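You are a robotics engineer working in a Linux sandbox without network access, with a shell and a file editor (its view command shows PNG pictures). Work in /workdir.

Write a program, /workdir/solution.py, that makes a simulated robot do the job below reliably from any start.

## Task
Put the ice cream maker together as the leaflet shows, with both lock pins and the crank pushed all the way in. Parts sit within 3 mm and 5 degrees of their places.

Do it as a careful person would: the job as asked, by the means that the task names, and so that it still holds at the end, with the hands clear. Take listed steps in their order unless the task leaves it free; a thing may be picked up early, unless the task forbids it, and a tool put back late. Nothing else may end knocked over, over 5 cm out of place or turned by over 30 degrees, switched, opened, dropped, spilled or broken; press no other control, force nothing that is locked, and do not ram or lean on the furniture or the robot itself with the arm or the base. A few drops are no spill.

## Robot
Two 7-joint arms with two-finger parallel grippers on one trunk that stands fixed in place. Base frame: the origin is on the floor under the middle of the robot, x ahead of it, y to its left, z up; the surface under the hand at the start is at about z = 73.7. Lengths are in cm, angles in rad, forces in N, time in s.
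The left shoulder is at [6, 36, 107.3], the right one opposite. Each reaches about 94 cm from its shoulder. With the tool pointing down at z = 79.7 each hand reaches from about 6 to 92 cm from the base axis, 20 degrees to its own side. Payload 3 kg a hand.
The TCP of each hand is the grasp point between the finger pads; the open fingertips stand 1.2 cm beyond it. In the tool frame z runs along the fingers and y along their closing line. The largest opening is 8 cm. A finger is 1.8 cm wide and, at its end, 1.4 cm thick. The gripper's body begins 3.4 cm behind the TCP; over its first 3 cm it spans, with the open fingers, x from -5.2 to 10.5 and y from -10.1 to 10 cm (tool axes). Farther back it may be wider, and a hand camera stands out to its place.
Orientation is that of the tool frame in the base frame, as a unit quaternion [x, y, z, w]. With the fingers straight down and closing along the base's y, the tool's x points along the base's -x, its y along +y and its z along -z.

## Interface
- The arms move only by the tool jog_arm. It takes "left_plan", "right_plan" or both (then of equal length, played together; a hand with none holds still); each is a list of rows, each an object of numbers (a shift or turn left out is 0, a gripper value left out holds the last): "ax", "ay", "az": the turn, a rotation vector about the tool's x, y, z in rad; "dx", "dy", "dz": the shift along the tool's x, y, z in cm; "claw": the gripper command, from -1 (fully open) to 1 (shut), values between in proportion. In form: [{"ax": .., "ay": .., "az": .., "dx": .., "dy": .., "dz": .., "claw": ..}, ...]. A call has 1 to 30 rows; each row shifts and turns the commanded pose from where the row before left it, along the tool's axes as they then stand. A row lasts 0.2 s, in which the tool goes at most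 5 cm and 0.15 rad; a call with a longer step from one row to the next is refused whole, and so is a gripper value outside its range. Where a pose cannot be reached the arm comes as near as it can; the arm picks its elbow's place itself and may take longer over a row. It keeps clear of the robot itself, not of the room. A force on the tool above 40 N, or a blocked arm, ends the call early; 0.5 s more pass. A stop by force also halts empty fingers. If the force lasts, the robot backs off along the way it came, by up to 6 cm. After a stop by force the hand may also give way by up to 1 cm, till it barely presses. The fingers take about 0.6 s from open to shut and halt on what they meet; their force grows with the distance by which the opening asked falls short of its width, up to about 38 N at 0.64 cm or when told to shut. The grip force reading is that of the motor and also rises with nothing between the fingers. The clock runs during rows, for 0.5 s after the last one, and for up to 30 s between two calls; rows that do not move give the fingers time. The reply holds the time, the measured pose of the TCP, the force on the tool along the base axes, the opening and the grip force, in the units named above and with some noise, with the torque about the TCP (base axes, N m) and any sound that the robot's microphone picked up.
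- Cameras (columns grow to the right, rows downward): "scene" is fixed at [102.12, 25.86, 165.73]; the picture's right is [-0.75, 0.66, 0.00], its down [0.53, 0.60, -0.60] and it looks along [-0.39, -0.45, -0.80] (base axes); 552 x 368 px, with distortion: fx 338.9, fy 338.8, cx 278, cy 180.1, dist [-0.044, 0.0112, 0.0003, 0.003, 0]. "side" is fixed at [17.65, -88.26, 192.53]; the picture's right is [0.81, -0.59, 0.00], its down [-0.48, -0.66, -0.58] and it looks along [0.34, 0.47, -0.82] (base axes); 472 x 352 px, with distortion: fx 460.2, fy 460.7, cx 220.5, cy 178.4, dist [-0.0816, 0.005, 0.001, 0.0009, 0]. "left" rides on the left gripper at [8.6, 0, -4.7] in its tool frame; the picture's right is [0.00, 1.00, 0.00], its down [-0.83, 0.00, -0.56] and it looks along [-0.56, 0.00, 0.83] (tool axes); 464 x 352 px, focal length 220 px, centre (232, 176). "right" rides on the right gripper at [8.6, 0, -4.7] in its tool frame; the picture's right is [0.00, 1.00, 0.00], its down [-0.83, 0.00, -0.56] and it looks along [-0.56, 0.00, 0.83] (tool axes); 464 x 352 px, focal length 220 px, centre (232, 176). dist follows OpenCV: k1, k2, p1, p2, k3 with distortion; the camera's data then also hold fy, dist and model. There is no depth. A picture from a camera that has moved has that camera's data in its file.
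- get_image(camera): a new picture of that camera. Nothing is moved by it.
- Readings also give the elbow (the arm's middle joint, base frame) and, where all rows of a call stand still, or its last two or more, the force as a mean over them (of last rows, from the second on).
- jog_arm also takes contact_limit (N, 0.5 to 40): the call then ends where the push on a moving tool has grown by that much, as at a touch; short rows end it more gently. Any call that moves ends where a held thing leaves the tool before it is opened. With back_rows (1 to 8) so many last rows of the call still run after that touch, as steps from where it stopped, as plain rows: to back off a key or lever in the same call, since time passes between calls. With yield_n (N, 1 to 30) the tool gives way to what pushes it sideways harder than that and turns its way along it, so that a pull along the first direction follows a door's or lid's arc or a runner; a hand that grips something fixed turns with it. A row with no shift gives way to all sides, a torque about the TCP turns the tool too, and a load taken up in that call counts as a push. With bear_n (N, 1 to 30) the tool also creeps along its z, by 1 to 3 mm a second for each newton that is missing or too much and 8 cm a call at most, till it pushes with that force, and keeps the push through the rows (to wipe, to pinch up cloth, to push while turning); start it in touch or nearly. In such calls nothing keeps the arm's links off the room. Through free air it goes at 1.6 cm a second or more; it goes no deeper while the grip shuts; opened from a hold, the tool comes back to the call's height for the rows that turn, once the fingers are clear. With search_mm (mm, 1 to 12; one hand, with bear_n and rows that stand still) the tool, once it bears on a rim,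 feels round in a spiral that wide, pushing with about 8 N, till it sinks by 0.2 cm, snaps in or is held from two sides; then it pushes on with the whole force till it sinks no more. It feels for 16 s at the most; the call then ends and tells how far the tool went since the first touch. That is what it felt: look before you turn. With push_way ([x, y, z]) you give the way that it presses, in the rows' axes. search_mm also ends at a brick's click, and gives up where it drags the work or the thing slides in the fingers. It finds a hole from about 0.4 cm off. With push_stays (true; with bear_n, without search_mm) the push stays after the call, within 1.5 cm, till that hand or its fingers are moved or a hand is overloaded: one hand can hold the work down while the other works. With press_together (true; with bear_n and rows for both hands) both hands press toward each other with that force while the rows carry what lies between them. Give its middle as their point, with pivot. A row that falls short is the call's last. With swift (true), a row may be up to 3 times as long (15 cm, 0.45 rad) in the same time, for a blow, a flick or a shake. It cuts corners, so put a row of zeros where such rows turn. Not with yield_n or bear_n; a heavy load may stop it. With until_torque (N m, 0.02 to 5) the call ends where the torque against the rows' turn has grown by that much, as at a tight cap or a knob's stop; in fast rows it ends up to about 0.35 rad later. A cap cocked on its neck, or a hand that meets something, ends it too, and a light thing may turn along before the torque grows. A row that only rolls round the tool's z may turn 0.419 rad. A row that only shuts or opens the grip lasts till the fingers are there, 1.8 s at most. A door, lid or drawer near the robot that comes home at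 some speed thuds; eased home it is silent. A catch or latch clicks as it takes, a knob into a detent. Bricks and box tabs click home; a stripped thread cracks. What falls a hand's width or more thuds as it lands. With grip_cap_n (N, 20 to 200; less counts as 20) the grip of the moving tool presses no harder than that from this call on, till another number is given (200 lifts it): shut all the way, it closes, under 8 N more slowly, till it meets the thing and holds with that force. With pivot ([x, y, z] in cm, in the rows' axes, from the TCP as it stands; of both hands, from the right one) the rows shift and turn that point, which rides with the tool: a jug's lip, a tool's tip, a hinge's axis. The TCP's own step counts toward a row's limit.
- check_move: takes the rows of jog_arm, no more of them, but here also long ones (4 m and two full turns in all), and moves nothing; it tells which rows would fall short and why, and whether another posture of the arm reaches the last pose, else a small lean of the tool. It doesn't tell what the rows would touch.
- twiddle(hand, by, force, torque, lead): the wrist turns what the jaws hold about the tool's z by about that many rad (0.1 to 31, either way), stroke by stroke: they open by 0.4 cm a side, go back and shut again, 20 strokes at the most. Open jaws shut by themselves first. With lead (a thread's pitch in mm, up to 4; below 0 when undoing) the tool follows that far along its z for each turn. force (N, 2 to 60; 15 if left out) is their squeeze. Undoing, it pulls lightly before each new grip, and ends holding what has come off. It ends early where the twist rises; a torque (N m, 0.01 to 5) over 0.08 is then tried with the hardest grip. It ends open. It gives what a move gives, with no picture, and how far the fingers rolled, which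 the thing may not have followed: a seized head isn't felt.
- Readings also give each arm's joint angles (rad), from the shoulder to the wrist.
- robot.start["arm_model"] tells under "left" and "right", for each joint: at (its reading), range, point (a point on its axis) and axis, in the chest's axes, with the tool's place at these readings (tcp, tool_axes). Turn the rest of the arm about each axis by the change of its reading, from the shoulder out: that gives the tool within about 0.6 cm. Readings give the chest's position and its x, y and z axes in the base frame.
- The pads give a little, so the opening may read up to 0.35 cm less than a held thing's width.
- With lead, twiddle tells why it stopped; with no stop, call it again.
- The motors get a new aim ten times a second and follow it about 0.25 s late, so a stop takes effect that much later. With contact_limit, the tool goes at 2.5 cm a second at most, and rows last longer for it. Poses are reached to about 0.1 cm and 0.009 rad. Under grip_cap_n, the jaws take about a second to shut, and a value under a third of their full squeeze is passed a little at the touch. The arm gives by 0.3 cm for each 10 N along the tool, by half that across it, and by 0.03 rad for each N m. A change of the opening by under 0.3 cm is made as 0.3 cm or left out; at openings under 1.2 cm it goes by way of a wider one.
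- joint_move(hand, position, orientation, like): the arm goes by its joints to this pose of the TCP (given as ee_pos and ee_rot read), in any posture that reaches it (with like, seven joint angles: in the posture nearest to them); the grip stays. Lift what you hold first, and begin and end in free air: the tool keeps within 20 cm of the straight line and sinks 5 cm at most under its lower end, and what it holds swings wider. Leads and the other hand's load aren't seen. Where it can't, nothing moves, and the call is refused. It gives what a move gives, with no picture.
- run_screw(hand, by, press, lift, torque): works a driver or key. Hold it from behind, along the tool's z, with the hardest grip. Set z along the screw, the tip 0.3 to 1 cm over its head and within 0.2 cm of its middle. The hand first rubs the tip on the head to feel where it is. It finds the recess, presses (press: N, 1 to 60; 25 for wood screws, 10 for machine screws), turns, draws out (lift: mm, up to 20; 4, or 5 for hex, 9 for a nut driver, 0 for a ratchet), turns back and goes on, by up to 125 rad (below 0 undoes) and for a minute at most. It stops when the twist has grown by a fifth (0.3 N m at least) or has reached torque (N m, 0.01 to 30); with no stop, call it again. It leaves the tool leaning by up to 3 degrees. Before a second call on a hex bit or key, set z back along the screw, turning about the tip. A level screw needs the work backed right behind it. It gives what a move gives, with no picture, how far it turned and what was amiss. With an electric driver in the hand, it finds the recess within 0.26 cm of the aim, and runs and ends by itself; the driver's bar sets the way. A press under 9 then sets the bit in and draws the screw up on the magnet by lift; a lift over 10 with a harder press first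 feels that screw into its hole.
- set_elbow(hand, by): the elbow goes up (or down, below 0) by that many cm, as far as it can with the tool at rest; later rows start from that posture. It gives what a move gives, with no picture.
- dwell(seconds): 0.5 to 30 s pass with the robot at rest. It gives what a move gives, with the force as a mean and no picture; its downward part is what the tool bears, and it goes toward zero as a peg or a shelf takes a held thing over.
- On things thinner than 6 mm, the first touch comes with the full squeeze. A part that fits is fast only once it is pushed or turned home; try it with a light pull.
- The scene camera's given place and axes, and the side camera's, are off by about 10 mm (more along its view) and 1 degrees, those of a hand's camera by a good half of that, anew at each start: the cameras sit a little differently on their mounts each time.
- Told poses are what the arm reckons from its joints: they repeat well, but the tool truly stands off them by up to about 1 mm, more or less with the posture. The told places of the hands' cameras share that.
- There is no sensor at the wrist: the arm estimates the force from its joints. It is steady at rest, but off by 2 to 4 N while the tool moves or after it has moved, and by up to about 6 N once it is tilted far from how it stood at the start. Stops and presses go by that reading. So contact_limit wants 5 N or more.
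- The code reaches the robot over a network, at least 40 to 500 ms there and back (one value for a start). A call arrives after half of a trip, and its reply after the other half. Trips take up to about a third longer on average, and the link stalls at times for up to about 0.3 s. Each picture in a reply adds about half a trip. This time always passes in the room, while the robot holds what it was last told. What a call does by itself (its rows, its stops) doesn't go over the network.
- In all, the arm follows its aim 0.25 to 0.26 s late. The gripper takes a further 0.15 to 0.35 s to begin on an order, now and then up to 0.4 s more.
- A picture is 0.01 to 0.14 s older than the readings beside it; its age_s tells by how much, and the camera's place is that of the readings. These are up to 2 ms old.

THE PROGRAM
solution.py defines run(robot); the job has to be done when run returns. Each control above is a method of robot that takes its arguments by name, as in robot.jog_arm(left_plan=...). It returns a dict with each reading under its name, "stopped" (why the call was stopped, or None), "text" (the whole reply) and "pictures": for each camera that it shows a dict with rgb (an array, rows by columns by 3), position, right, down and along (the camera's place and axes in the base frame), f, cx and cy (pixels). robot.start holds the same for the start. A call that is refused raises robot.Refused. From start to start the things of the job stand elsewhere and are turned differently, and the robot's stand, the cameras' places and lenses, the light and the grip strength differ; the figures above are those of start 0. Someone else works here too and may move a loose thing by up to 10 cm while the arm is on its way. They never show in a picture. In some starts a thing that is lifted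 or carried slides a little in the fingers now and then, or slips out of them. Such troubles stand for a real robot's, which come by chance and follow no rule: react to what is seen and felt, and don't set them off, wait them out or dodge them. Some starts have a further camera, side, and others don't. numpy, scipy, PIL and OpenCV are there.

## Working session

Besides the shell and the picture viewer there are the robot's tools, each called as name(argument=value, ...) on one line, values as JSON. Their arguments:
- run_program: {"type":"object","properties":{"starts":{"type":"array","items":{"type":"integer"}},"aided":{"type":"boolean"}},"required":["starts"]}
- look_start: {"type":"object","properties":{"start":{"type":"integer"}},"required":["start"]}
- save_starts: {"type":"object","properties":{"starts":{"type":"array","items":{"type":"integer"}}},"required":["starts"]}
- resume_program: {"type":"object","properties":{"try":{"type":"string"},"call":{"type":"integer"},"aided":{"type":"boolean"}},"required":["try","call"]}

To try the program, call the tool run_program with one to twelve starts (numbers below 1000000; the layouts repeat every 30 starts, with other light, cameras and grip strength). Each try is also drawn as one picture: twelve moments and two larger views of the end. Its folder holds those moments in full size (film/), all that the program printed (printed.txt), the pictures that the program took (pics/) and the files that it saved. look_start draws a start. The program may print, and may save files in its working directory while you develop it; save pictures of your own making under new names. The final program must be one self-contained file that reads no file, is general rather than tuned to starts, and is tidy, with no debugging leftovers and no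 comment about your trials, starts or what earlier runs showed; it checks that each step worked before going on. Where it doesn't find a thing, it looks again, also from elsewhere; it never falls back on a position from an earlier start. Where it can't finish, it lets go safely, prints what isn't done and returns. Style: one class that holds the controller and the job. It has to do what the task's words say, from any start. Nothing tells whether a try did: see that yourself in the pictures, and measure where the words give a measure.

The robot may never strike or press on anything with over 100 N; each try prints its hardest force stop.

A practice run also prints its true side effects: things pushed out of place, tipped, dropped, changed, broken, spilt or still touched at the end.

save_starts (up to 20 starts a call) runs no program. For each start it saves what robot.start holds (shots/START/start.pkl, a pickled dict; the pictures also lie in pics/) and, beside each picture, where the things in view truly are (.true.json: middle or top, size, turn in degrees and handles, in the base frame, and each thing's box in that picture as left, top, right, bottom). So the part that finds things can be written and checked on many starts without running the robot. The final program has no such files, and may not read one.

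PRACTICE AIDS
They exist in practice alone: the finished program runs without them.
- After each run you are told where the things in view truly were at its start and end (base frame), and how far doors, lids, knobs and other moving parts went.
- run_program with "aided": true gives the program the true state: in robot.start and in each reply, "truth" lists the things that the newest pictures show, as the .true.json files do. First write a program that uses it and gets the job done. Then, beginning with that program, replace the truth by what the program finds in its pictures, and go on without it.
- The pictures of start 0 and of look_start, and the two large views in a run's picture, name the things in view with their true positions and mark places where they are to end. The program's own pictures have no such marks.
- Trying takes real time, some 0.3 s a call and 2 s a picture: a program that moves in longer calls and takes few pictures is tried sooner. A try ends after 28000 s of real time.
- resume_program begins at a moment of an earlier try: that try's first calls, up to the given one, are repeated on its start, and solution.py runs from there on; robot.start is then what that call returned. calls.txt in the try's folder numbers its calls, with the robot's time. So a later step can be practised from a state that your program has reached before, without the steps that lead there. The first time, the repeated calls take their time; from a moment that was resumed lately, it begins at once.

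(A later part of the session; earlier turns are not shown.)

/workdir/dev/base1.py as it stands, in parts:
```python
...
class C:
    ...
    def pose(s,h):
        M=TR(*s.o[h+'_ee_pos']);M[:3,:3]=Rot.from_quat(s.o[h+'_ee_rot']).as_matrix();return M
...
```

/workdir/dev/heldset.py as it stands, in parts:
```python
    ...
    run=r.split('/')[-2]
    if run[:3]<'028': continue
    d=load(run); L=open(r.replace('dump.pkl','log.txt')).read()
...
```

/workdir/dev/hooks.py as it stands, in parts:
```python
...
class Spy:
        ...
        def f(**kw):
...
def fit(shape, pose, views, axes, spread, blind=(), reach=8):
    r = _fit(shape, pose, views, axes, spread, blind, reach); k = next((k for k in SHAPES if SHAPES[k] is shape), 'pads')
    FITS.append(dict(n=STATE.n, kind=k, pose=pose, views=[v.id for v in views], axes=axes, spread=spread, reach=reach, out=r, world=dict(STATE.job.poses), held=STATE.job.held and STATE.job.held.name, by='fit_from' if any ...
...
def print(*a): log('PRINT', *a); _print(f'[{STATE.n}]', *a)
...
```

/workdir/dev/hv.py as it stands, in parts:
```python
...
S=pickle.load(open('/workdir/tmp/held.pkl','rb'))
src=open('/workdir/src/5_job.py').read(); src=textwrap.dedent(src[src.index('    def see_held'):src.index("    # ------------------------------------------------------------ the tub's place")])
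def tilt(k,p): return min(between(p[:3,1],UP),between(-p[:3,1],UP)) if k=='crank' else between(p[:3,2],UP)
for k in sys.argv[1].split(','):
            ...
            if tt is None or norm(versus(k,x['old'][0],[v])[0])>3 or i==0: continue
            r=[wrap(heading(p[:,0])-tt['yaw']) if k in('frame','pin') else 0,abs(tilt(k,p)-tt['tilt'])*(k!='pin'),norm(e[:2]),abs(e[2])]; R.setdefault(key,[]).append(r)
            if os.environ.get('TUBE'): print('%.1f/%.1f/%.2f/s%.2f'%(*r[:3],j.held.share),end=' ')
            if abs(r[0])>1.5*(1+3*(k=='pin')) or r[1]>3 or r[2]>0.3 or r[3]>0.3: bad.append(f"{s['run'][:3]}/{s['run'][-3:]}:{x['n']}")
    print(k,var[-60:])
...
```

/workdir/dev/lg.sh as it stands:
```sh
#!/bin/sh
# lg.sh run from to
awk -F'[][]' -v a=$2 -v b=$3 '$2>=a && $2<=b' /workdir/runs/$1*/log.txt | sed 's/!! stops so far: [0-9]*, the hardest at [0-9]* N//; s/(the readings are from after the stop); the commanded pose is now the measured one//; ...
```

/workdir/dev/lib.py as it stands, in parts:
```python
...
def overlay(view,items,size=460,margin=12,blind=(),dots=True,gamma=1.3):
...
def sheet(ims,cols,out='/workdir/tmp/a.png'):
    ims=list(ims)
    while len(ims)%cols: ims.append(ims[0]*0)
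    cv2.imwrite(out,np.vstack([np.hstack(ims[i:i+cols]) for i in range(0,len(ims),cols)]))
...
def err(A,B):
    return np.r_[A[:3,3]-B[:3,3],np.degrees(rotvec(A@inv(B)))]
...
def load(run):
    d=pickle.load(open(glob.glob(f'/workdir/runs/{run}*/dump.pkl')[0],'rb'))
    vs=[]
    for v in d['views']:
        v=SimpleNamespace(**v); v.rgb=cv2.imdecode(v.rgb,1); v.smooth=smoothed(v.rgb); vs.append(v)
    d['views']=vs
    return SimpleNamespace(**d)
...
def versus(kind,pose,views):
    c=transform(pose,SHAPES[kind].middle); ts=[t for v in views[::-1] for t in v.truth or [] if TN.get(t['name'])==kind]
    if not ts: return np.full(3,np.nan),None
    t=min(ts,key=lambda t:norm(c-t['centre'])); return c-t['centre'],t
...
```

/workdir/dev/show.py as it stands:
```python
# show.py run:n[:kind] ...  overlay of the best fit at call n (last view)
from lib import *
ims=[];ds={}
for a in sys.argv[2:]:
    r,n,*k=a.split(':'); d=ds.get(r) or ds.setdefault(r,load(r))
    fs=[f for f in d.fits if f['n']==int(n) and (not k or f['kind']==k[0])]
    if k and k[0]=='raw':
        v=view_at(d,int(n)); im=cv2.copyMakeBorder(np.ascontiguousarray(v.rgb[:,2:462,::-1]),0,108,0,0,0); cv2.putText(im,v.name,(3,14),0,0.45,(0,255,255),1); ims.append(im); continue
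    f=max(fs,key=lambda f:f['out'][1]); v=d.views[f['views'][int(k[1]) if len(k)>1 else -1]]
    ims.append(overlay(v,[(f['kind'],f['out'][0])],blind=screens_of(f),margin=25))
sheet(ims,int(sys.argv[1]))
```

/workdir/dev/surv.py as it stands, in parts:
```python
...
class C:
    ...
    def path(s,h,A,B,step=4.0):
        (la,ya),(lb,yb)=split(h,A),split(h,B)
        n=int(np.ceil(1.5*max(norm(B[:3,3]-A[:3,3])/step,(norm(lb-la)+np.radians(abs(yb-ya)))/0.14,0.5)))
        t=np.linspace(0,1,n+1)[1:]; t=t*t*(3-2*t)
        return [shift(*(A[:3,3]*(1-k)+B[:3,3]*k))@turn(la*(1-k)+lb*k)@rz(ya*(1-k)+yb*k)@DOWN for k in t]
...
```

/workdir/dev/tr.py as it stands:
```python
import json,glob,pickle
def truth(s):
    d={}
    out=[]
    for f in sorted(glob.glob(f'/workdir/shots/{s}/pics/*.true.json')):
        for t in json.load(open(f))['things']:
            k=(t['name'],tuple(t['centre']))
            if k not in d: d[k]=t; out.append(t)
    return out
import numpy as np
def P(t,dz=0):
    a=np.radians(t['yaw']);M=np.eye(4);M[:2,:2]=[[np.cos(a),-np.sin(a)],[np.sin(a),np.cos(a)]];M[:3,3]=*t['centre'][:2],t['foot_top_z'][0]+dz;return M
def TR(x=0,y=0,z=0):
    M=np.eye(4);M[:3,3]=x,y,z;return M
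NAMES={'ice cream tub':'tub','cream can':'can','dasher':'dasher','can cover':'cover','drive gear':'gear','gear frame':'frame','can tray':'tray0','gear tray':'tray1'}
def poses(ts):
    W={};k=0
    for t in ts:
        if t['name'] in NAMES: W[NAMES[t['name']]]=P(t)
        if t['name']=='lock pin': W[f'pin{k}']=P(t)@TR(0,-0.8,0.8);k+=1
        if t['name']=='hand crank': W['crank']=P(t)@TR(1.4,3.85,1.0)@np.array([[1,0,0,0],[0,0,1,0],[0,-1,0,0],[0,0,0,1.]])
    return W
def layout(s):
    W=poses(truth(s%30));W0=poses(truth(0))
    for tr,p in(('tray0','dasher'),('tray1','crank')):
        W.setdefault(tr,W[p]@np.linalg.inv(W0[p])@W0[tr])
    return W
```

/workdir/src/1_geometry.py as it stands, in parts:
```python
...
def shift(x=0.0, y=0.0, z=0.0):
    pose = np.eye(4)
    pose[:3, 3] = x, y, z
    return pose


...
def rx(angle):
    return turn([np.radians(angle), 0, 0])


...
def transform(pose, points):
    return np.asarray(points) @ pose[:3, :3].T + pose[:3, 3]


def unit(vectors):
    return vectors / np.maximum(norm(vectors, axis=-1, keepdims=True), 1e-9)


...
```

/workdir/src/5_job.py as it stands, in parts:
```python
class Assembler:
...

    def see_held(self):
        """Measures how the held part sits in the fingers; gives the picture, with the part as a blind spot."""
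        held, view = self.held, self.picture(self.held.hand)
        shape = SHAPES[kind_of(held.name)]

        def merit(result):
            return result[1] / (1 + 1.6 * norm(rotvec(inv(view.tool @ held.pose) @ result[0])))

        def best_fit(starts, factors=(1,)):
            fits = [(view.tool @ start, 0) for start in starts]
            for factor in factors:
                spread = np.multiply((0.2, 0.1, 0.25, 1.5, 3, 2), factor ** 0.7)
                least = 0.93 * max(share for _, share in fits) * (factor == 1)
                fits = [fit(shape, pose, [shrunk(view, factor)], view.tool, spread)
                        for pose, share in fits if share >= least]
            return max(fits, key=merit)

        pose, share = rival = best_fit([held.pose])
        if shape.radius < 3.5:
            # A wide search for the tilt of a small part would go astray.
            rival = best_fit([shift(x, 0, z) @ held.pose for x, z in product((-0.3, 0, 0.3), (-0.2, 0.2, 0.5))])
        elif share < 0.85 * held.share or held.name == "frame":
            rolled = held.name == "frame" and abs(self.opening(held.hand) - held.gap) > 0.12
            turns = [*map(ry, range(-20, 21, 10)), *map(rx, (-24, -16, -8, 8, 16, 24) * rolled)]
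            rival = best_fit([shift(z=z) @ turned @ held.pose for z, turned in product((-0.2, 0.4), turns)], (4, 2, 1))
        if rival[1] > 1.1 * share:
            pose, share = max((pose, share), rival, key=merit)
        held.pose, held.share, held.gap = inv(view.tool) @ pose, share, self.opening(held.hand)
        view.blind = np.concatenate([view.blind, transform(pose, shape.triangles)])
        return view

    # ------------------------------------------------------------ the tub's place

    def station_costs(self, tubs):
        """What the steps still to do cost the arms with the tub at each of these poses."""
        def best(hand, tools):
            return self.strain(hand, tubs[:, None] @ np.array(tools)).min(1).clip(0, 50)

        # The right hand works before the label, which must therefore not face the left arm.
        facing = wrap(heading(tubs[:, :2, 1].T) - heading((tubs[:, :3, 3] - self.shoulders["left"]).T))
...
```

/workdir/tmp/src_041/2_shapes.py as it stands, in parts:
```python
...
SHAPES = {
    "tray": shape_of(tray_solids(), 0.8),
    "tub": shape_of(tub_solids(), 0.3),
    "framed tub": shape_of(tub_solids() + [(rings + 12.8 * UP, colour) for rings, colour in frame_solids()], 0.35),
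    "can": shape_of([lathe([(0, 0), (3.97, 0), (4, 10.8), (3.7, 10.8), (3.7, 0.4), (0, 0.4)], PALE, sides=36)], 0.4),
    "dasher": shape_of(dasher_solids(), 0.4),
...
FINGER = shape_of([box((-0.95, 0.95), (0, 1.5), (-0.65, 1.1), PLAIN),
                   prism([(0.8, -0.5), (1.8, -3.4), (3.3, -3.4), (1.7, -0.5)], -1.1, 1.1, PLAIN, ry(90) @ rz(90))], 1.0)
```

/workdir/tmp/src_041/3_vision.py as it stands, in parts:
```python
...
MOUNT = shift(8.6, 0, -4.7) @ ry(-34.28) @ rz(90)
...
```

run_program(starts=[369,372,373,374,375,376,379,380], aided=true)

```text
start 369: the program ran to its end; ended at 1094 s after 507 calls; force stops 0; side effects: none; picture: runs/045_start369/film.png
truly, at the start (base frame, cm): ice cream tub middle [78.0, 4.8, 82.6], turned 100.0 degrees; cream can middle [69.8, 37.3, 81.0], turned 108.0 degrees; dasher middle [71.5, 26.7, 82.7], turned -85.0 degrees; can cover middle [83.4, 42.6, 76.8], turned -9.0 degrees; drive gear middle [86.0, 28.1, 76.2], turned -85.0 degrees; gear frame middle [84.8, -24.9, 78.5], turned -75.0 degrees; lock pin middle [65.9, -21.2, 76.4], turned -75.0 degrees; lock pin middle [67.5, -27.0, 76.4], turned -75.0 degrees; hand crank middle [73.4, -30.4, 76.6], turned -75.0 degrees; gear tray middle [76.6, -27.2, 75.7], turned -75.0 degrees; can tray middle [78.4, 33.9, 76.4], turned -85.0 degrees
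truly, at the end (base frame, cm): ice cream tub middle [66.2, 2.6, 82.6], turned -57.0 degrees; cream can middle [66.2, 2.6, 81.6], turned 85.0 degrees; dasher middle [66.2, 2.6, 83.7], turned -147.0 degrees; can cover middle [66.2, 2.5, 87.4], turned -96.0 degrees; drive gear middle [66.2, 2.5, 89.3], turned 169.0 degrees; gear frame middle [66.2, 2.7, 90.7], turned -57.0 degrees; lock pin middle [69.9, -4.6, 88.9], turned -57.0 degrees; lock pin middle [61.0, 8.9, 88.9], turned -56.0 degrees; hand crank middle [71.4, -5.2, 88.3], turned -57.0 degrees
END can [0. 0. -1.] 0; das [0. 0. 1.1] 0; cov [0.1 -0.1 4.8] 0; gea [0.1 -0.1 6.7] 0; fra [-0.1 0.1 8.1] 0; pin [8.1 -0.8 6.3] 25; pin [-8.1 -0.9 6.3] 14; cra [9.4 0.1 5.7] 90
cpu 211 pics 146 done 8 MB 399

start 372: the program ran to its end; ended at 868 s after 435 calls; force stops 0; side effects: none; picture: runs/045_start372/film.png
truly, at the start (base frame, cm): ice cream tub middle [78.7, 9.9, 82.3], turned -104.0 degrees; cream can middle [61.0, 43.7, 80.7], turned 8.0 degrees; dasher middle [68.9, 31.7, 82.4], turned -68.0 degrees; can cover middle [75.0, 48.8, 76.5], turned -49.0 degrees; drive gear middle [82.4, 37.0, 75.9], turned -68.0 degrees; gear frame middle [85.9, -22.8, 78.2], turned -89.0 degrees; lock pin middle [68.5, -14.6, 76.1], turned -89.0 degrees; lock pin middle [68.6, -20.6, 76.1], turned -89.0 degrees; hand crank middle [73.6, -25.3, 76.3], turned -89.0 degrees; can tray middle [73.5, 40.5, 76.1], turned -68.0 degrees; gear tray middle [77.4, -23.0, 75.4], turned -89.0 degrees
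truly, at the end (base frame, cm): ice cream tub middle [64.5, 9.5, 82.3], turned -45.0 degrees; cream can middle [64.5, 9.6, 81.3], turned -8.0 degrees; dasher middle [64.5, 9.6, 83.4], turned -44.0 degrees; can cover middle [64.5, 9.6, 87.1], turned -37.0 degrees; drive gear middle [64.4, 9.5, 89.0], turned -141.0 degrees; gear frame middle [64.5, 9.6, 90.4], turned -45.0 degrees; lock pin middle [69.5, 3.2, 88.6], turned -46.0 degrees; lock pin middle [58.0, 14.5, 88.7], turned -42.0 degrees; hand crank middle [71.1, 2.8, 88.0], turned -45.0 degrees
[130] cover: the cover slipped out of the fingers
END can [-0.1 0.1 -1. ] 0; das [-0.1 0.1 1.1] 1; cov [-0.1 0.1 4.8] 0; gea [-0.1 -0.1 6.7] 0; fra [-0.1 0.1 8.1] 0; pin [8. -0.9 6.3] 10; pin [-8.1 -1.1 6.4] 5; cra [9.4 -0.1 5.7] 89
cpu 163 pics 112 done 8 MB 395

start 373: the program ran to its end; ended at 939 s after 475 calls; force stops 0; side effects: none; picture: runs/045_start373/film.png
truly, at the start (base frame, cm): ice cream tub middle [79.6, -0.3, 81.9], turned -129.0 degrees; cream can middle [68.4, 38.3, 80.3], turned 117.0 degrees; dasher middle [70.2, 26.5, 82.0], turned -95.0 degrees; can cover middle [82.2, 37.0, 76.1], turned 117.0 degrees; drive gear middle [84.6, 25.2, 75.5], turned -95.0 degrees; gear frame middle [85.3, -40.9, 77.5], turned -84.0 degrees; lock pin middle [67.0, -23.2, 75.7], turned -89.0 degrees; lock pin middle [67.1, -29.2, 75.7], turned -89.0 degrees; hand crank middle [72.0, -33.9, 75.9], turned -89.0 degrees; gear tray middle [75.8, -31.6, 75.0], turned -89.0 degrees; can tray middle [78.2, 32.3, 75.7], turned -95.0 degrees
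truly, at the end (base frame, cm): ice cream tub middle [67.2, 2.9, 81.9], turned -42.0 degrees; cream can middle [67.2, 2.9, 80.9], turned 107.0 degrees; can cover middle [67.2, 2.9, 86.7], turned 69.0 degrees; drive gear middle [67.1, 2.8, 88.6], turned 179.0 degrees; gear frame middle [67.2, 3.0, 90.0], turned -42.0 degrees; lock pin middle [72.6, -3.1, 88.3], turned -42.0 degrees; lock pin middle [60.5, 7.7, 88.3], turned -42.0 degrees; hand crank middle [74.3, -3.3, 87.6], turned -41.0 degrees
[59] can: the tub is no longer where it was
[171] cover: the cover slipped out of the fingers
END can [-0. 0. -1.] 0; cov [-0.  0.  4.8] 0; gea [-0. -0.1 6.7] 0; fra [-0.1 0.1 8.1] 0; pin [8. -0.8 6.4] 22; pin [-8.2 -0.9 6.4] 8; cra [9.4 0.1 5.7] 90
cpu 176 pics 124 done 8 MB 397

start 374: the program ran to its end; ended at 955 s after 409 calls; force stops 0; side effects: none; picture: runs/045_start374/film.png
truly, at the start (base frame, cm): ice cream tub middle [82.9, 0.3, 82.3], turned -121.0 degrees; cream can middle [72.1, 37.1, 80.7], turned -83.0 degrees; dasher middle [69.4, 23.6, 82.4], turned -96.0 degrees; can cover middle [85.1, 34.1, 76.5], turned -96.0 degrees; drive gear middle [83.9, 22.1, 75.9], turned -96.0 degrees; gear frame middle [78.0, -34.8, 78.2], turned -77.0 degrees; lock pin middle [62.8, -25.9, 76.1], turned -91.0 degrees; lock pin middle [62.8, -31.9, 76.1], turned -91.0 degrees; hand crank middle [67.6, -36.7, 76.3], turned -91.0 degrees; gear tray middle [71.4, -34.5, 75.4], turned -91.0 degrees
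truly, at the end (base frame, cm): ice cream tub middle [65.8, 4.3, 82.3], turned -41.0 degrees; cream can middle [65.9, 4.4, 81.3], turned -64.0 degrees; dasher middle [65.8, 4.4, 83.4], turned -131.0 degrees; can cover middle [65.7, 4.4, 87.1], turned 162.0 degrees; drive gear middle [65.7, 4.4, 89.0], turned 159.0 degrees; gear frame middle [65.9, 4.3, 90.4], turned -41.0 degrees; lock pin middle [71.4, -1.8, 88.6], turned -41.0 degrees; lock pin middle [59.1, 8.9, 88.7], turned -41.0 degrees; hand crank middle [73.0, -2.0, 87.9], turned -41.0 degrees
END can [0.  0.1 -1. ] 0; das [-0.1 0.1 1.1] 0; cov [-0.1 0.  4.8] 0; gea [-0.1 0.  6.7] 0; fra [0.1 0.1 8.1] 0; pin [8.2 -0.9 6.3] 13; pin [-8.1 -0.9 6.4] 17; cra [9.6 -0.  5.6] 89
cpu 182 pics 108 done 8 MB 391

start 375: the program ran to its end; ended at 902 s after 434 calls; force stops 0; side effects: none; picture: runs/045_start375/film.png
truly, at the start (base frame, cm): ice cream tub middle [80.6, 0.2, 82.4], turned 80.0 degrees; cream can middle [66.4, 35.1, 80.8], turned 5.0 degrees; dasher middle [64.6, 25.9, 82.5], turned -86.0 degrees; can cover middle [80.9, 38.0, 76.6], turned -54.0 degrees; drive gear middle [79.1, 27.0, 76.0], turned -86.0 degrees; gear frame middle [85.4, -33.8, 78.3], turned -87.0 degrees; lock pin middle [71.6, -19.1, 76.2], turned -101.0 degrees; lock pin middle [70.4, -25.0, 76.2], turned -101.0 degrees; hand crank middle [74.2, -30.6, 76.4], turned -101.0 degrees; can tray middle [71.7, 33.0, 76.2], turned -86.0 degrees
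truly, at the end (base frame, cm): ice cream tub middle [65.3, 4.1, 82.4], turned -56.0 degrees; cream can middle [65.4, 4.1, 81.4], turned 45.0 degrees; dasher middle [65.3, 4.1, 83.5], turned -146.0 degrees; can cover middle [65.3, 4.0, 87.2], turned -169.0 degrees; drive gear middle [65.3, 4.0, 89.1], turned -113.0 degrees; gear frame middle [65.3, 4.2, 90.5], turned -56.0 degrees; lock pin middle [60.0, 10.3, 88.8], turned -55.0 degrees; lock pin middle [69.0, -3.1, 88.8], turned -57.0 degrees; hand crank middle [70.5, -3.7, 88.1], turned -56.0 degrees
END can [0.1 0.1 -1. ] 0; das [0. 0. 1.1] 0; cov [0.1 -0.1 4.8] 0; gea [0.1 -0.1 6.7] 0; fra [-0.1 0.1 8.1] 0; pin [-8.1 -0.9 6.4] 15; pin [8. -1.  6.4] 21; cra [9.4 -0.1 5.7] 89
cpu 159 pics 110 done 8 MB 394

start 376: the program ran to its end; ended at 911 s after 441 calls; force stops 0; side effects: none; picture: runs/045_start376/film.png
truly, at the start (base frame, cm): ice cream tub middle [77.0, 17.7, 81.2], turned -45.0 degrees; cream can middle [57.4, 49.1, 79.6], turned -73.0 degrees; dasher middle [60.6, 37.0, 81.3], turned -73.0 degrees; can cover middle [69.0, 53.7, 75.5], turned 23.0 degrees; drive gear middle [74.5, 41.2, 74.8], turned -73.0 degrees; gear frame middle [84.6, -21.0, 76.9], turned -92.0 degrees; lock pin middle [64.0, -7.6, 75.0], turned -75.0 degrees; lock pin middle [65.6, -13.4, 75.0], turned -75.0 degrees; hand crank middle [71.5, -16.7, 75.2], turned -75.0 degrees; can tray middle [65.9, 45.4, 75.0], turned -73.0 degrees; gear tray middle [74.7, -13.5, 74.4], turned -75.0 degrees
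truly, at the end (base frame, cm): ice cream tub middle [61.2, 13.1, 81.2], turned -45.0 degrees; cream can middle [61.2, 13.0, 80.2], turned -85.0 degrees; can cover middle [61.3, 13.0, 86.1], turned 8.0 degrees; drive gear middle [61.2, 13.0, 87.9], turned -141.0 degrees; gear frame middle [61.3, 13.1, 89.3], turned -45.0 degrees; lock pin middle [66.3, 6.7, 87.6], turned -46.0 degrees; lock pin middle [54.9, 18.2, 87.6], turned -45.0 degrees; hand crank middle [67.9, 6.3, 86.9], turned -45.0 degrees
[132] cover: the cover is no longer where it was
END can [0.1 -0.1 -1. ] 0; cov [0.1 0. 4.9] 0; gea [0.1 -0.1 6.7] 0; fra [0.1 0.1 8.1] 0; pin [8.1 -0.9 6.4] 18; pin [-8.1 -0.8 6.4] 14; cra [9.5 -0.1 5.7] 89
cpu 169 pics 114 done 8 MB 393

start 379: the program ran to its end; ended at 807 s after 412 calls; force stops 0; side effects: none; picture: runs/045_start379/film.png
truly, at the start (base frame, cm): ice cream tub middle [77.7, 14.2, 81.0], turned -150.0 degrees; cream can middle [63.4, 53.2, 79.4], turned -84.0 degrees; dasher middle [64.1, 40.7, 81.1], turned -84.0 degrees; can cover middle [75.9, 51.7, 75.3], turned 155.0 degrees; drive gear middle [78.5, 42.1, 74.6], turned -84.0 degrees; gear frame middle [81.7, -17.3, 76.9], turned -99.0 degrees; lock pin middle [66.0, -6.2, 74.8], turned -99.0 degrees; lock pin middle [65.1, -12.1, 74.8], turned -99.0 degrees; hand crank middle [69.1, -17.6, 75.0], turned -99.0 degrees; gear tray middle [73.3, -15.9, 74.2], turned -99.0 degrees; can tray middle [70.9, 47.9, 74.9], turned -84.0 degrees
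truly, at the end (base frame, cm): ice cream tub middle [62.4, 15.0, 81.0], turned -56.0 degrees; cream can middle [62.3, 14.9, 80.0], turned -111.0 degrees; dasher middle [62.4, 14.9, 82.1], turned -147.0 degrees; can cover middle [62.4, 14.9, 85.9], turned 154.0 degrees; drive gear middle [62.4, 14.8, 87.7], turned -81.0 degrees; gear frame middle [62.4, 15.0, 89.1], turned -56.0 degrees; lock pin middle [57.1, 21.2, 87.4], turned -56.0 degrees; hand crank middle [67.6, 7.1, 86.7], turned -56.0 degrees
END can [0. -0.1 -1. ] 0; das [0.1 -0.1 1.1] 0; cov [0.1 -0.1 4.9] 0; gea [0.2 -0.1 6.7] 0; fra [0. 0. 8.1] 0; pin [8. -1.  6.4] 16; pin [-8.1 -0.9 6.4] 1; cra [9.5 -0.1 5.7] 89
cpu 177 pics 110 done 8 MB 403

start 380: the program ran to its end; ended at 1102 s after 509 calls; force stops 0; side effects: none; picture: runs/045_start380/film.png
truly, at the start (base frame, cm): ice cream tub middle [83.5, 16.2, 81.9], turned 123.0 degrees; cream can middle [60.7, 46.8, 80.3], turned 68.0 degrees; dasher middle [70.5, 37.4, 82.0], turned -55.0 degrees; can cover middle [71.8, 56.0, 76.1], turned -137.0 degrees; drive gear middle [82.4, 45.7, 75.5], turned -55.0 degrees; gear frame middle [93.5, -16.3, 77.5], turned -81.0 degrees; lock pin middle [71.7, -7.7, 75.7], turned -71.0 degrees; lock pin middle [73.6, -13.4, 75.7], turned -71.0 degrees; hand crank middle [79.8, -16.3, 75.9], turned -71.0 degrees; can tray middle [73.0, 47.0, 75.7], turned -55.0 degrees
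truly, at the end (base frame, cm): ice cream tub middle [65.9, 15.2, 81.9], turned -51.0 degrees; cream can middle [65.8, 15.2, 80.9], turned 52.0 degrees; dasher middle [65.8, 15.1, 83.0], turned -141.0 degrees; can cover middle [65.9, 15.1, 86.7], turned -126.0 degrees; drive gear middle [65.9, 15.1, 88.6], turned -106.0 degrees; gear frame middle [65.9, 15.3, 90.0], turned -51.0 degrees; lock pin middle [70.3, 8.4, 88.2], turned -52.0 degrees; lock pin middle [60.1, 20.9, 88.2], turned -50.0 degrees; hand crank middle [71.8, 7.9, 87.5], turned -51.0 degrees
[213] gear: the left arm was stopped: stopped in row 5 (left hand): the held thing left the tool; the commanded pose is now the measured one
END can [-0.1 -0.1 -1. ] 0; das [0. -0.1 1.1] 0; cov [0.1 -0.1 4.8] 0; gea [0.1 -0.1 6.7] 0; fra [-0.1 0.1 8.1] 0; pin [8.1 -0.9 6.3] 21; pin [-8.1 -0.9 6.3] 9; cra [9.4 -0.  5.6] 89
cpu 184 pics 132 done 8 MB 403
```

```bash
cd /workdir && sh dev/lg.sh 044_start368 326 344 220 | grep -v "^\[[0-9]*\] \. . \(locate\|inspect\|recover\|work\)"; grep "^\[359\]" runs/044_start368/log.txt | sed 's/.*!!//'; cd dev; python3 show.py 3 044_start368:343 044_start368:351 044_start368:355 044_start368:364 044_start368:398 044_start368:412
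```

```text
[326] refit ok framed tub n=1 v=2 share 0.46 moved 0.23 err [ 0.1 -0.08 -0.08] yaw -0.3 tilt 0.0/0
[326] refit ok pin n=7 v=2 share 0.64 moved 0.58 err [ 0.03 -0.03 -0.01] yaw -0.6 tilt 0.4/26
[326] INSPECT pin 2 True [-0.04 0.05 0.8 ] [0.03 0.04 0.04]
[326] ATTEMPT crank t=732.0
[330] refit ok crank n=1 v=2 share 0.56 moved 0.32 err [-0.09 0. 0.1 ] yaw -0.4 tilt 88.6/0
[331] grip crank right [ 0.32 -0.49 -1.75] lean [ -2. -11. 0.] roll -64 strain 0.2
[332] . r pick>take_hold>set_fingers 1 t 746.2 [ 68.86 -15.82 96.03] F [-1. -1. 2.] w 2.18 0.1 j 0.3 
[333] . r pick>take_hold>travel>move 15 t 750.1 [ 72.15 -15.72 95.95] F [-2. -1. -1.] w 2.18 0.1 j 0.2 
[334] refit ok crank n=1 v=1 share 0.55 moved 0.11 err [-0.11 0.09 0.11] yaw -0.1 tilt 88.7/0
[335] . r pick>take_hold>move 6 t 752.9 [ 72.25 -15.58 79.37] F [-1. 0. 0.] w 2.18 0.0 j 0.1 
[336] refit ok crank n=1 v=1 share 0.56 moved 0.16 err [-0.07 0.07 -0.02] yaw -0.3 tilt 89.0/0
[337] . r pick>take_hold>settle>move 1 t 754.7 [ 72.32 -15.66 79.11] F [-2. 1. 1.] w 2.18 0.0 j 0.1 
[338] . r pick>take_hold>creep 15 t 758.6 [ 73.02 -15.81 75.26] F [-0. 1. 2.] w 2.18 0.1 j 0.1 {'cl': 7} 
[339] . r pick>take_hold>set_fingers 1 t 760.1 [ 73.02 -15.81 75.29] F [-0. 1. 3.] w 0.77 28.1 j 0.1 
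[340] . r pick>move 5 t 762.1 [ 73.12 -15.81 78.25] F [-1. 1. -0.] w 0.77 27.5 j 0.1 
[341] . r pick>move 8 t 764.6 [ 73.02 -15.77 96.15] F [-2. -0. -1.] w 0.77 27.6 j 0.1 
[342] held crank n=27 v=1 share 0.46 moved 0.30 err [ 0.26 -0.01 -0.31] yaw 0.3 tilt 88.9/1 inhand [-2.03 0.21 1.12] short 19.9 askew 50
[342] SEAT
 the right tool went since the first touch: [-4.22, 5.37, 0.98] | stopped in row 10 (right hand): it sank and bears again, or is held from two sides; the commanded pose is now the measured oneTraceback (most recent call last):
  File "/workdir/dev/show.py", line 9, in <module>
    f=max(fs,key=lambda f:f['out'][1]); v=d.views[f['views'][int(k[1]) if len(k)>1 else -1]]
ValueError: max() iterable argument is empty
```

View /workdir/tmp/a.png

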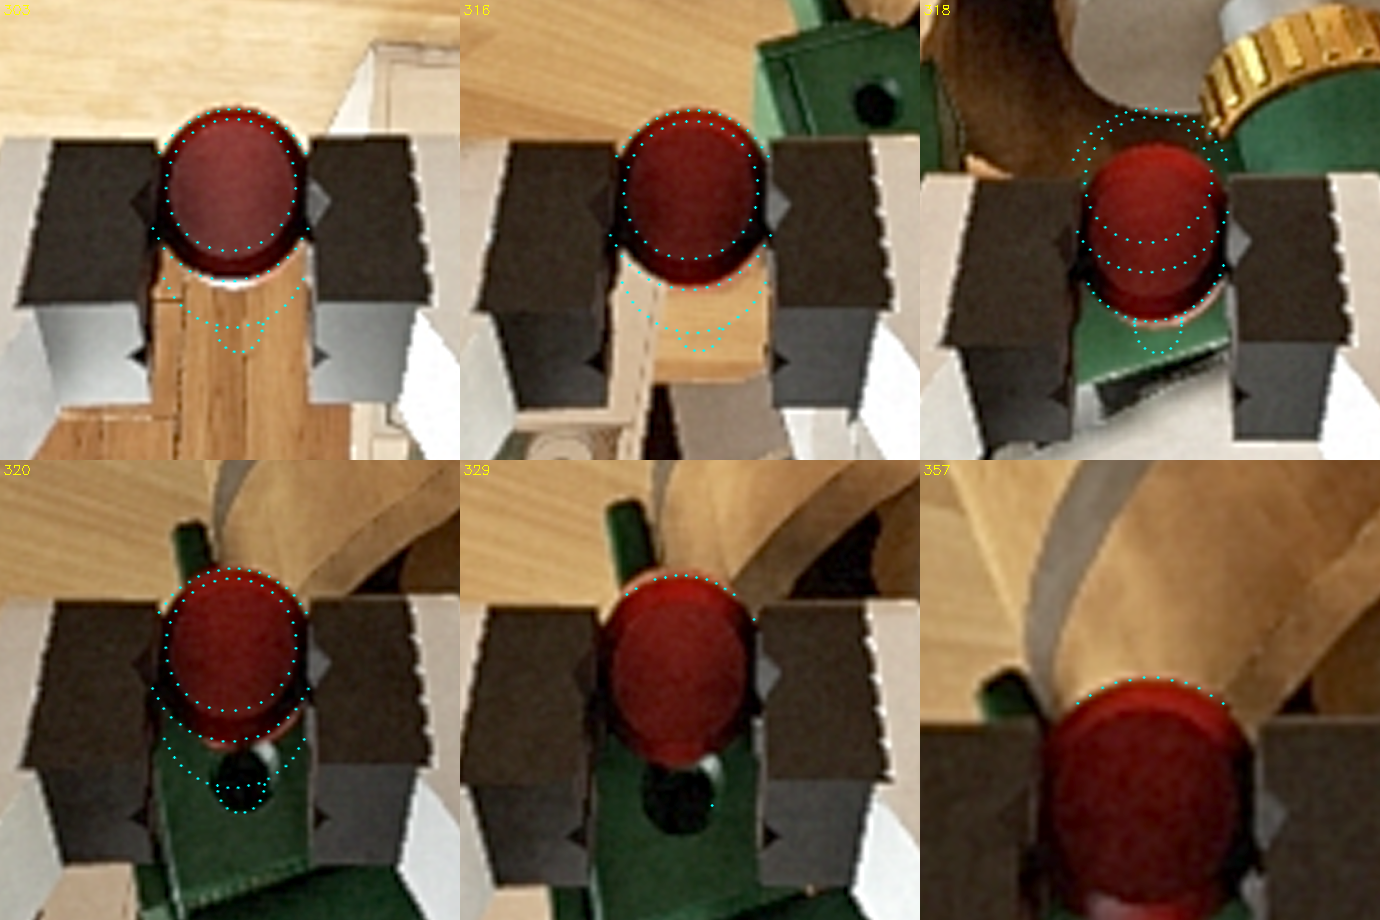

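```bash
cd /workdir/dev; python3 show.py 3 044_start368:336 044_start368:351 044_start368:355 044_start368:364 044_start368:398 044_start368:412
```

```text
(no output)
```

View /workdir/tmp/a.png

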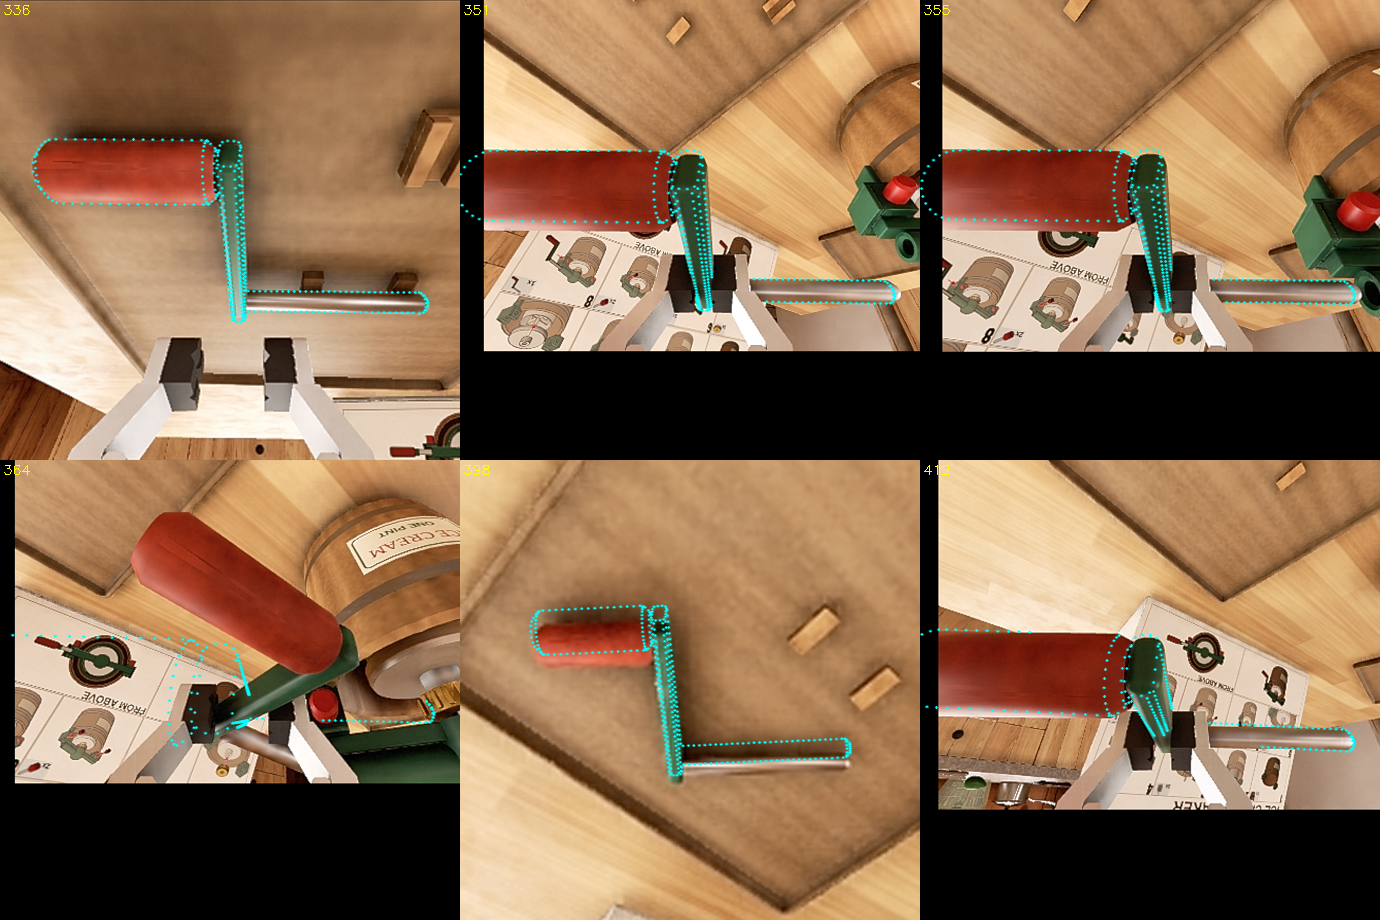

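```bash
cd /workdir/dev; sed -i "s/if run\[:3\]<'028'/if run[:3]<'033'/" heldset.py; python3 heldset.py crank; cat > ../tmp/q.py <<'E'
import sys; sys.path.insert(0,'/workdir/dev')
from lib import *
d=load('044_start368')
for n in (342,351,353,355):
    fs=[f for f in d.fits if f['n']==n and f['kind']=='crank']; v=d.views[fs[0]['views'][0]]; v.blind=v.blind[:2*len(FINGER.triangles)]
    p0=fs[-1]['out'][0]; ray=unit(transform(p0,[0,0,-4])-v.pose[:3,3])
    print(n,end=' ')
    for k in (0,-0.3,-0.5,-0.7):
        p,s=fit(SHAPES['crank'],shift(*ray*k)@p0,[v],v.tool,(0.2,0.1,0.25,1.5,3,2)); print(f'{s:.2f}',versus('crank',p,[v])[0],end=' | ')
    print()
E
python3 ../tmp/q.py
```

```text
70 351
342 0.43 [ 0.31 -0.11 -0.33] | 0.42 [ 0.26 -0.1  -0.28] | 0.41 [ 0.15 -0.08 -0.22] | 0.39 [ 0.14 -0.06 -0.01] | 
351 0.42 [ 0.32  0.18 -0.43] | 0.42 [ 0.27  0.15 -0.39] | 0.35 [ 0.19  0.1  -0.22] | 0.28 [-0.07 -0.15 -0.2 ] | 
353 0.41 [ 0.33  0.13 -0.48] | 0.40 [ 0.23  0.06 -0.37] | 0.42 [ 0.14 -0.02 -0.27] | 0.29 [-0.05 -0.2  -0.22] | 
355 0.38 [ 0.34  0.23 -0.44] | 0.39 [ 0.28  0.18 -0.37] | 0.32 [ 0.25  0.16 -0.25] | 0.26 [-0.02 -0.12 -0.26] | 
```

```bash
cd /workdir/dev; cat > ../tmp/q.py <<'E'
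import sys; sys.path.insert(0,'/workdir/dev')
from lib import *
d=load('044_start368'); ims=[]
for n in (342,355):
    fs=[f for f in d.fits if f['n']==n and f['kind']=='crank']; v=d.views[fs[0]['views'][0]]; v.blind=v.blind[:2*len(FINGER.triangles)]
    p0=fs[-1]['out'][0]; ray=unit(transform(p0,[0,0,-4])-v.pose[:3,3]); R=[]
    for k,a in product((0,-0.3,-0.6,-0.9),(-6,-3,0,3,6)):
        p,s=fit(SHAPES['crank'],shift(*ray*k)@p0@rx(a),[v],v.tool,(0.2,0.1,0.25,1.5,3,2)); R.append((s,k,a,p))
    R.sort(key=lambda r:-r[0]); print(n)
    for s,k,a,p in R[:7]: print(f'  {s:.2f}',k,a,versus('crank',p,[v])[0],err(inv(v.tool)@p,inv(v.tool)@p0))
    ims+=[overlay(v,[('crank',R[0][3])],size=690,margin=0)]
sheet(ims,2)
E
python3 ../tmp/q.py
```

```text
342
  0.43 0 0 [ 0.31 -0.11 -0.33] [-0.01 -0.01 -0.01  0.17 -0.19  0.09]
  0.43 0 3 [ 0.33 -0.11 -0.34] [-0.03 -0.01 -0.01  0.25 -0.46  0.02]
  0.42 -0.3 0 [ 0.26 -0.1  -0.28] [ 0.04 -0.   -0.05  0.33  0.04  0.1 ]
  0.41 0 -3 [ 0.22 -0.09 -0.25] [ 0.08 -0.01 -0.08  0.52  0.3   0.22]
  0.41 -0.6 0 [ 0.22 -0.09 -0.26] [ 0.07  0.01 -0.08  0.36  0.11 -0.03]
  0.35 -0.6 -3 [-0.04 -0.05 -0.05] [ 0.31  0.01 -0.22  0.6   1.96  0.27]
  0.35 -0.3 -3 [-0.02 -0.05 -0.06] [ 0.3   0.   -0.21  0.6   1.97  0.34]
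355
  0.44 -0.3 -3 [-0.01 -0.03 -0.05] [ 0.42  0.04 -0.24  0.47  3.3   0.55]
  0.43 -0.6 -3 [-0.02 -0.03 -0.05] [ 0.43  0.05 -0.25  0.49  3.29  0.51]
  0.39 -0.3 0 [ 0.28  0.18 -0.37] [ 0.07  0.   -0.03 -0.06  0.68  0.06]
  0.38 0 0 [ 0.34  0.23 -0.44] [-0.    0.   -0.    0.02 -0.04 -0.01]
  0.35 0 -3 [ 0.28  0.21 -0.24] [ 0.05  0.02 -0.04  0.19  2.56  0.16]
  0.34 0 3 [ 0.47  0.35 -0.6 ] [-0.17 -0.01  0.07  0.17 -1.58  0.01]
  0.34 -0.9 -3 [-0.09 -0.03  0.09] [ 0.43  0.12 -0.47  0.03  1.87  0.15]
```

View /workdir/tmp/a.png

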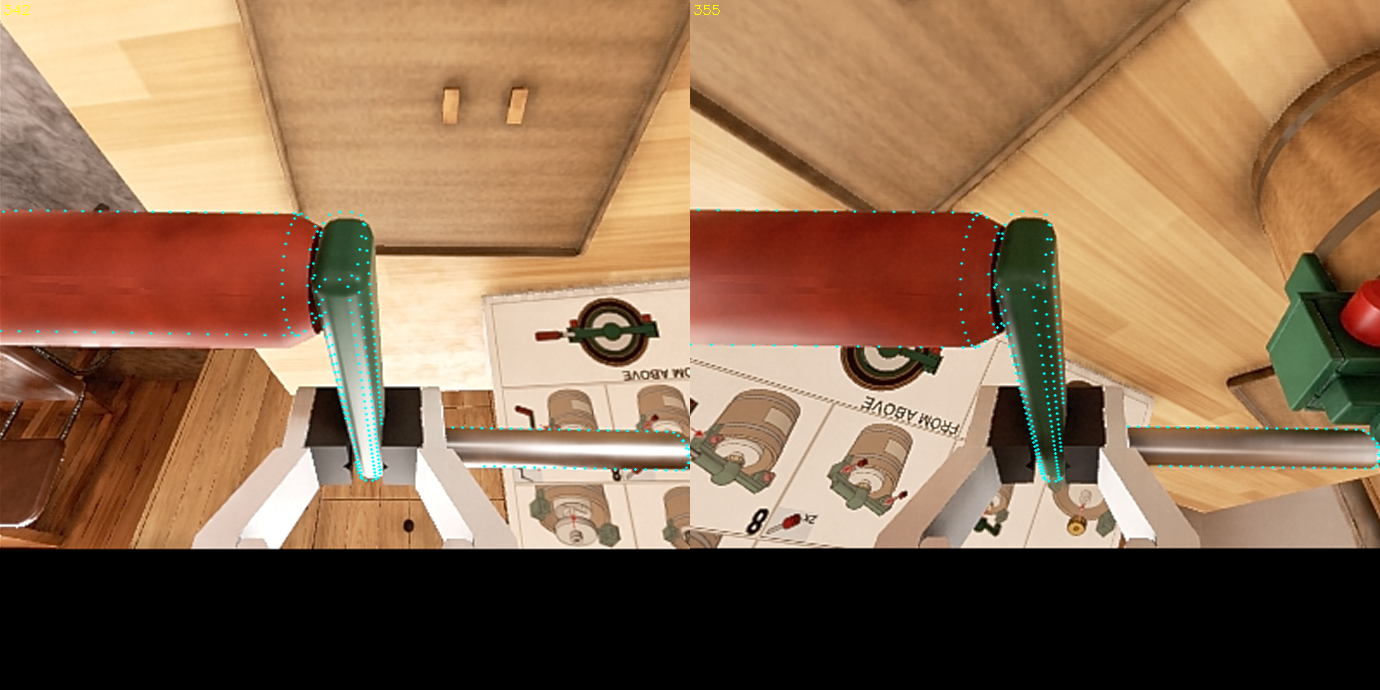

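```bash
cd /workdir/dev; sed -i "s/def tilt(k,p): return min(between(p\[:3,1\],UP),between(-p\[:3,1\],UP))/def tilt(k,p): return min(between(p[:3,1],UP),between(-p[:3,1],UP))/; s/abs(tilt(k,p)-tt\['tilt'\])/abs(tilt(k,p)-min(tt['tilt'],180-tt['tilt']))/" hv.py
python3 - <<'E'
import textwrap
src=open('/workdir/src/5_job.py').read(); src=textwrap.dedent(src[src.index('    def see_held'):src.index("    # ------------------------------------------------------------ the tub's place")])
open('/workdir/tmp/vA.py','w').write(src.replace('or held.name == "frame":','or held.name in ("frame", "crank"):'))
B=src.replace('''    pose, share = rival = best_fit([held.pose])
''','''    ray = unit(held.pose[:3, 3] - MOUNT[:3, 3])
    pose, share = rival = best_fit([shift(*k * ray) @ held.pose @ rx(a) for k, a in product((0, -0.5, 0.5), (0, -3, 3))])
''')
open('/workdir/tmp/vB.py','w').write(B)
C=src.replace('''    if rival[1] > 1.1''','''    elif held.name == "crank":
        ray = unit(held.pose[:3, 3] - MOUNT[:3, 3])
        rival = best_fit([shift(*k * ray) @ held.pose @ rx(a) for k, a in product((0, -0.5, 0.5), (0, -3, 3))])
    if rival[1] > 1.1''')
open('/workdir/tmp/vC.py','w').write(C)
E
python3 hv.py crank '' ../tmp/vA.py > ../tmp/o1.txt & python3 hv.py crank ../tmp/vB.py ../tmp/vC.py > ../tmp/o2.txt; wait; cat ../tmp/o1.txt ../tmp/o2.txt
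```

```text
crank 
    all 281 rms [0.   1.78 0.21 0.19] med [0.   0.67 0.11 0.09]
    bad 52 033/253:380 033/255:459 033/255:461 033/255:463 033/255:468 034/256:371 034/256:373 034/256:375 034/256:378 034/258:340 034/258:342 034/258:344 52 s
crank ../tmp/vA.py
    all 281 rms [0.   1.41 0.19 0.18] med [0.   0.52 0.11 0.09]
    bad 35 033/250:405 033/250:407 033/250:409 033/250:413 033/255:459 033/255:461 033/255:463 033/255:468 034/256:371 034/256:373 034/256:375 034/256:378 181 s
crank ../tmp/vB.py
    all 281 rms [0.   1.48 0.18 0.16] med [0.   0.5  0.11 0.08]
    bad 29 033/250:405 033/250:407 033/250:409 033/250:413 034/256:371 034/256:373 034/256:375 034/256:378 039/264:419 040/275:422 040/275:433 042/311:403 96 s
crank ../tmp/vC.py
    all 281 rms [0.   1.7  0.22 0.19] med [0.   0.6  0.11 0.09]
    bad 46 033/250:405 033/250:407 033/250:409 033/250:413 033/253:380 033/255:459 033/255:461 033/255:463 033/255:468 034/256:371 034/256:373 034/256:375 99 s
```

```bash
cd /workdir/dev; python3 - <<'E'
s=open('hv.py').read()
s=s.replace('''bad.append(f"{s['run'][:3]}/{s['run'][-3:]}:{x['n']}")''','''bad.append(f"{s['run'][:3]}/{s['run'][-3:]}:{x['n']}"); (i==3 and os.environ.get('V')) and print('     ',bad[-1],e,np.round(r[:2],1),round(j.held.share,2),j.held.pose[:3,3])''')
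s=s.replace("R.setdefault(key,[]).append(r)","R.setdefault(key,[]).append(r); i==3 and R.setdefault('last',[]).append(r)")
open('hv.py','w').write(s)
B=open('/workdir/tmp/vB.py').read()
open('/workdir/tmp/vAB.py','w').write(B.replace('or held.name == "frame":','or held.name in ("frame", "crank"):'))
E
V=1 python3 hv.py crank '' ../tmp/vB.py > ../tmp/o1.txt & V=1 python3 hv.py crank ../tmp/vAB.py > ../tmp/o2.txt; wait; cat ../tmp/o1.txt ../tmp/o2.txt | cut -c1-120
```

```text
      033/253:380 [0.14 0.23 0.06] [0.  3.4] 0.5 [-1.89  0.22  0.6 ]
      033/255:463 [ 0.21  0.28 -0.4 ] [0.  1.1] 0.44 [-2.    0.36  1.12]
      034/256:375 [ 0.13  0.39 -0.56] [0.  4.5] 0.42 [-2.17  0.49  1.29]
      034/258:344 [-0.04  0.35 -0.44] [0.  0.9] 0.4 [-1.91  0.51  1.33]
      040/272:463 [-0.09 -0.04  0.32] [0.  3.5] 0.44 [-1.61  0.34  0.57]
      040/273:536 [ 0.22  0.3  -0.26] [0.  1.4] 0.35 [-2.03  0.48  0.92]
      040/275:422 [ 0.07  0.25 -0.3 ] [0.  1.2] 0.46 [-1.63  0.42  1.4 ]
      042/310:537 [-0.23 -0.26  0.2 ] [0.  2.1] 0.42 [-1.43  0.3   0.71]
      042/311:407 [0.08 0.01 0.16] [0. 4.] 0.54 [-1.71  0.23  0.17]
      042/348:359 [ 0.08  0.24 -0.39] [0. 1.] 0.46 [-1.93  0.48  0.88]
      042/350:462 [-0.03  0.06  0.  ] [0.  4.2] 0.37 [-1.8   0.35  0.44]
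      044/368:355 [ 0.34  0.23 -0.44] [0.  2.6] 0.38 [-2.16  0.27  1.19]
      044/368:427 [ 0.3  -0.07 -0.19] [0.  0.5] 0.43 [-2.11  0.1   1.72]
      045/374:350 [ 0.    0.06 -0.41] [0.  3.5] 0.48 [-1.71  0.32  1.38]
      045/379:365 [ 0.05  0.25 -0.32] [0.  1.7] 0.45 [-1.67  0.45  1.39]
crank 
    all 281 rms [0.   1.78 0.21 0.19] med [0.   0.67 0.11 0.09]
    last 70 rms [0.   1.46 0.17 0.19] med [0.   0.54 0.12 0.09]
    bad 52 033/253:380 033/255:459 033/255:461 033/255:463 033/255:468 034/256:371 034/256:373 034/256:375 034/256:378 0
      033/250:409 [ 0.13  0.19 -0.44] [0.  1.2] 0.51 [-1.99  0.45  1.27]
      034/256:375 [ 0.12  0.38 -0.55] [0.  4.9] 0.42 [-2.17  0.49  1.25]
      040/275:422 [ 0.07  0.25 -0.3 ] [0.  1.2] 0.46 [-1.63  0.42  1.4 ]
      042/311:407 [0.09 0.07 0.17] [0.  3.2] 0.4 [-1.78  0.3  -0.14]
      042/347:434 [ 0.19  0.24 -0.27] [0. 1.] 0.39 [-1.98  0.37  0.91]
      044/366:349 [ 0.07  0.15 -0.33] [0.  2.1] 0.43 [-1.91  0.4   0.85]
      044/368:427 [ 0.34 -0.06 -0.2 ] [0.  0.5] 0.43 [-2.14  0.07  1.74]
crank ../tmp/vB.py
    all 281 rms [0.   1.48 0.18 0.16] med [0.   0.5  0.11 0.08]
    last 70 rms [0.   1.08 0.14 0.14] med [0.   0.5  0.11 0.08]
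    bad 29 033/250:405 033/250:407 033/250:409 033/250:413 034/256:371 034/256:373 034/256:375 034/256:378 039/264:419 0
      033/250:409 [ 0.13  0.19 -0.44] [0.  1.2] 0.51 [-1.99  0.45  1.27]
      034/256:375 [ 0.12  0.38 -0.55] [0.  4.9] 0.42 [-2.17  0.49  1.25]
      040/275:422 [ 0.07  0.25 -0.3 ] [0.  1.2] 0.46 [-1.63  0.42  1.4 ]
      042/311:407 [0.07 0.01 0.15] [0.  3.8] 0.54 [-1.71  0.24  0.19]
      042/335:394 [ 0.5   0.28 -0.49] [0.  0.6] 0.36 [-1.56  0.12  2.12]
      042/347:434 [ 0.19  0.24 -0.27] [0. 1.] 0.39 [-1.98  0.37  0.91]
      044/366:349 [ 0.07  0.15 -0.33] [0.  2.1] 0.43 [-1.91  0.4   0.85]
      044/368:427 [ 0.34 -0.06 -0.2 ] [0.  0.5] 0.43 [-2.14  0.07  1.74]
crank ../tmp/vAB.py
    all 281 rms [0.   1.35 0.2  0.18] med [0.   0.49 0.11 0.08]
    last 70 rms [0.   1.11 0.15 0.16] med [0.   0.51 0.11 0.08]
    bad 30 033/250:405 033/250:407 033/250:409 033/250:413 034/256:371 034/256:373 034/256:375 034/256:378 040/275:422 0
```

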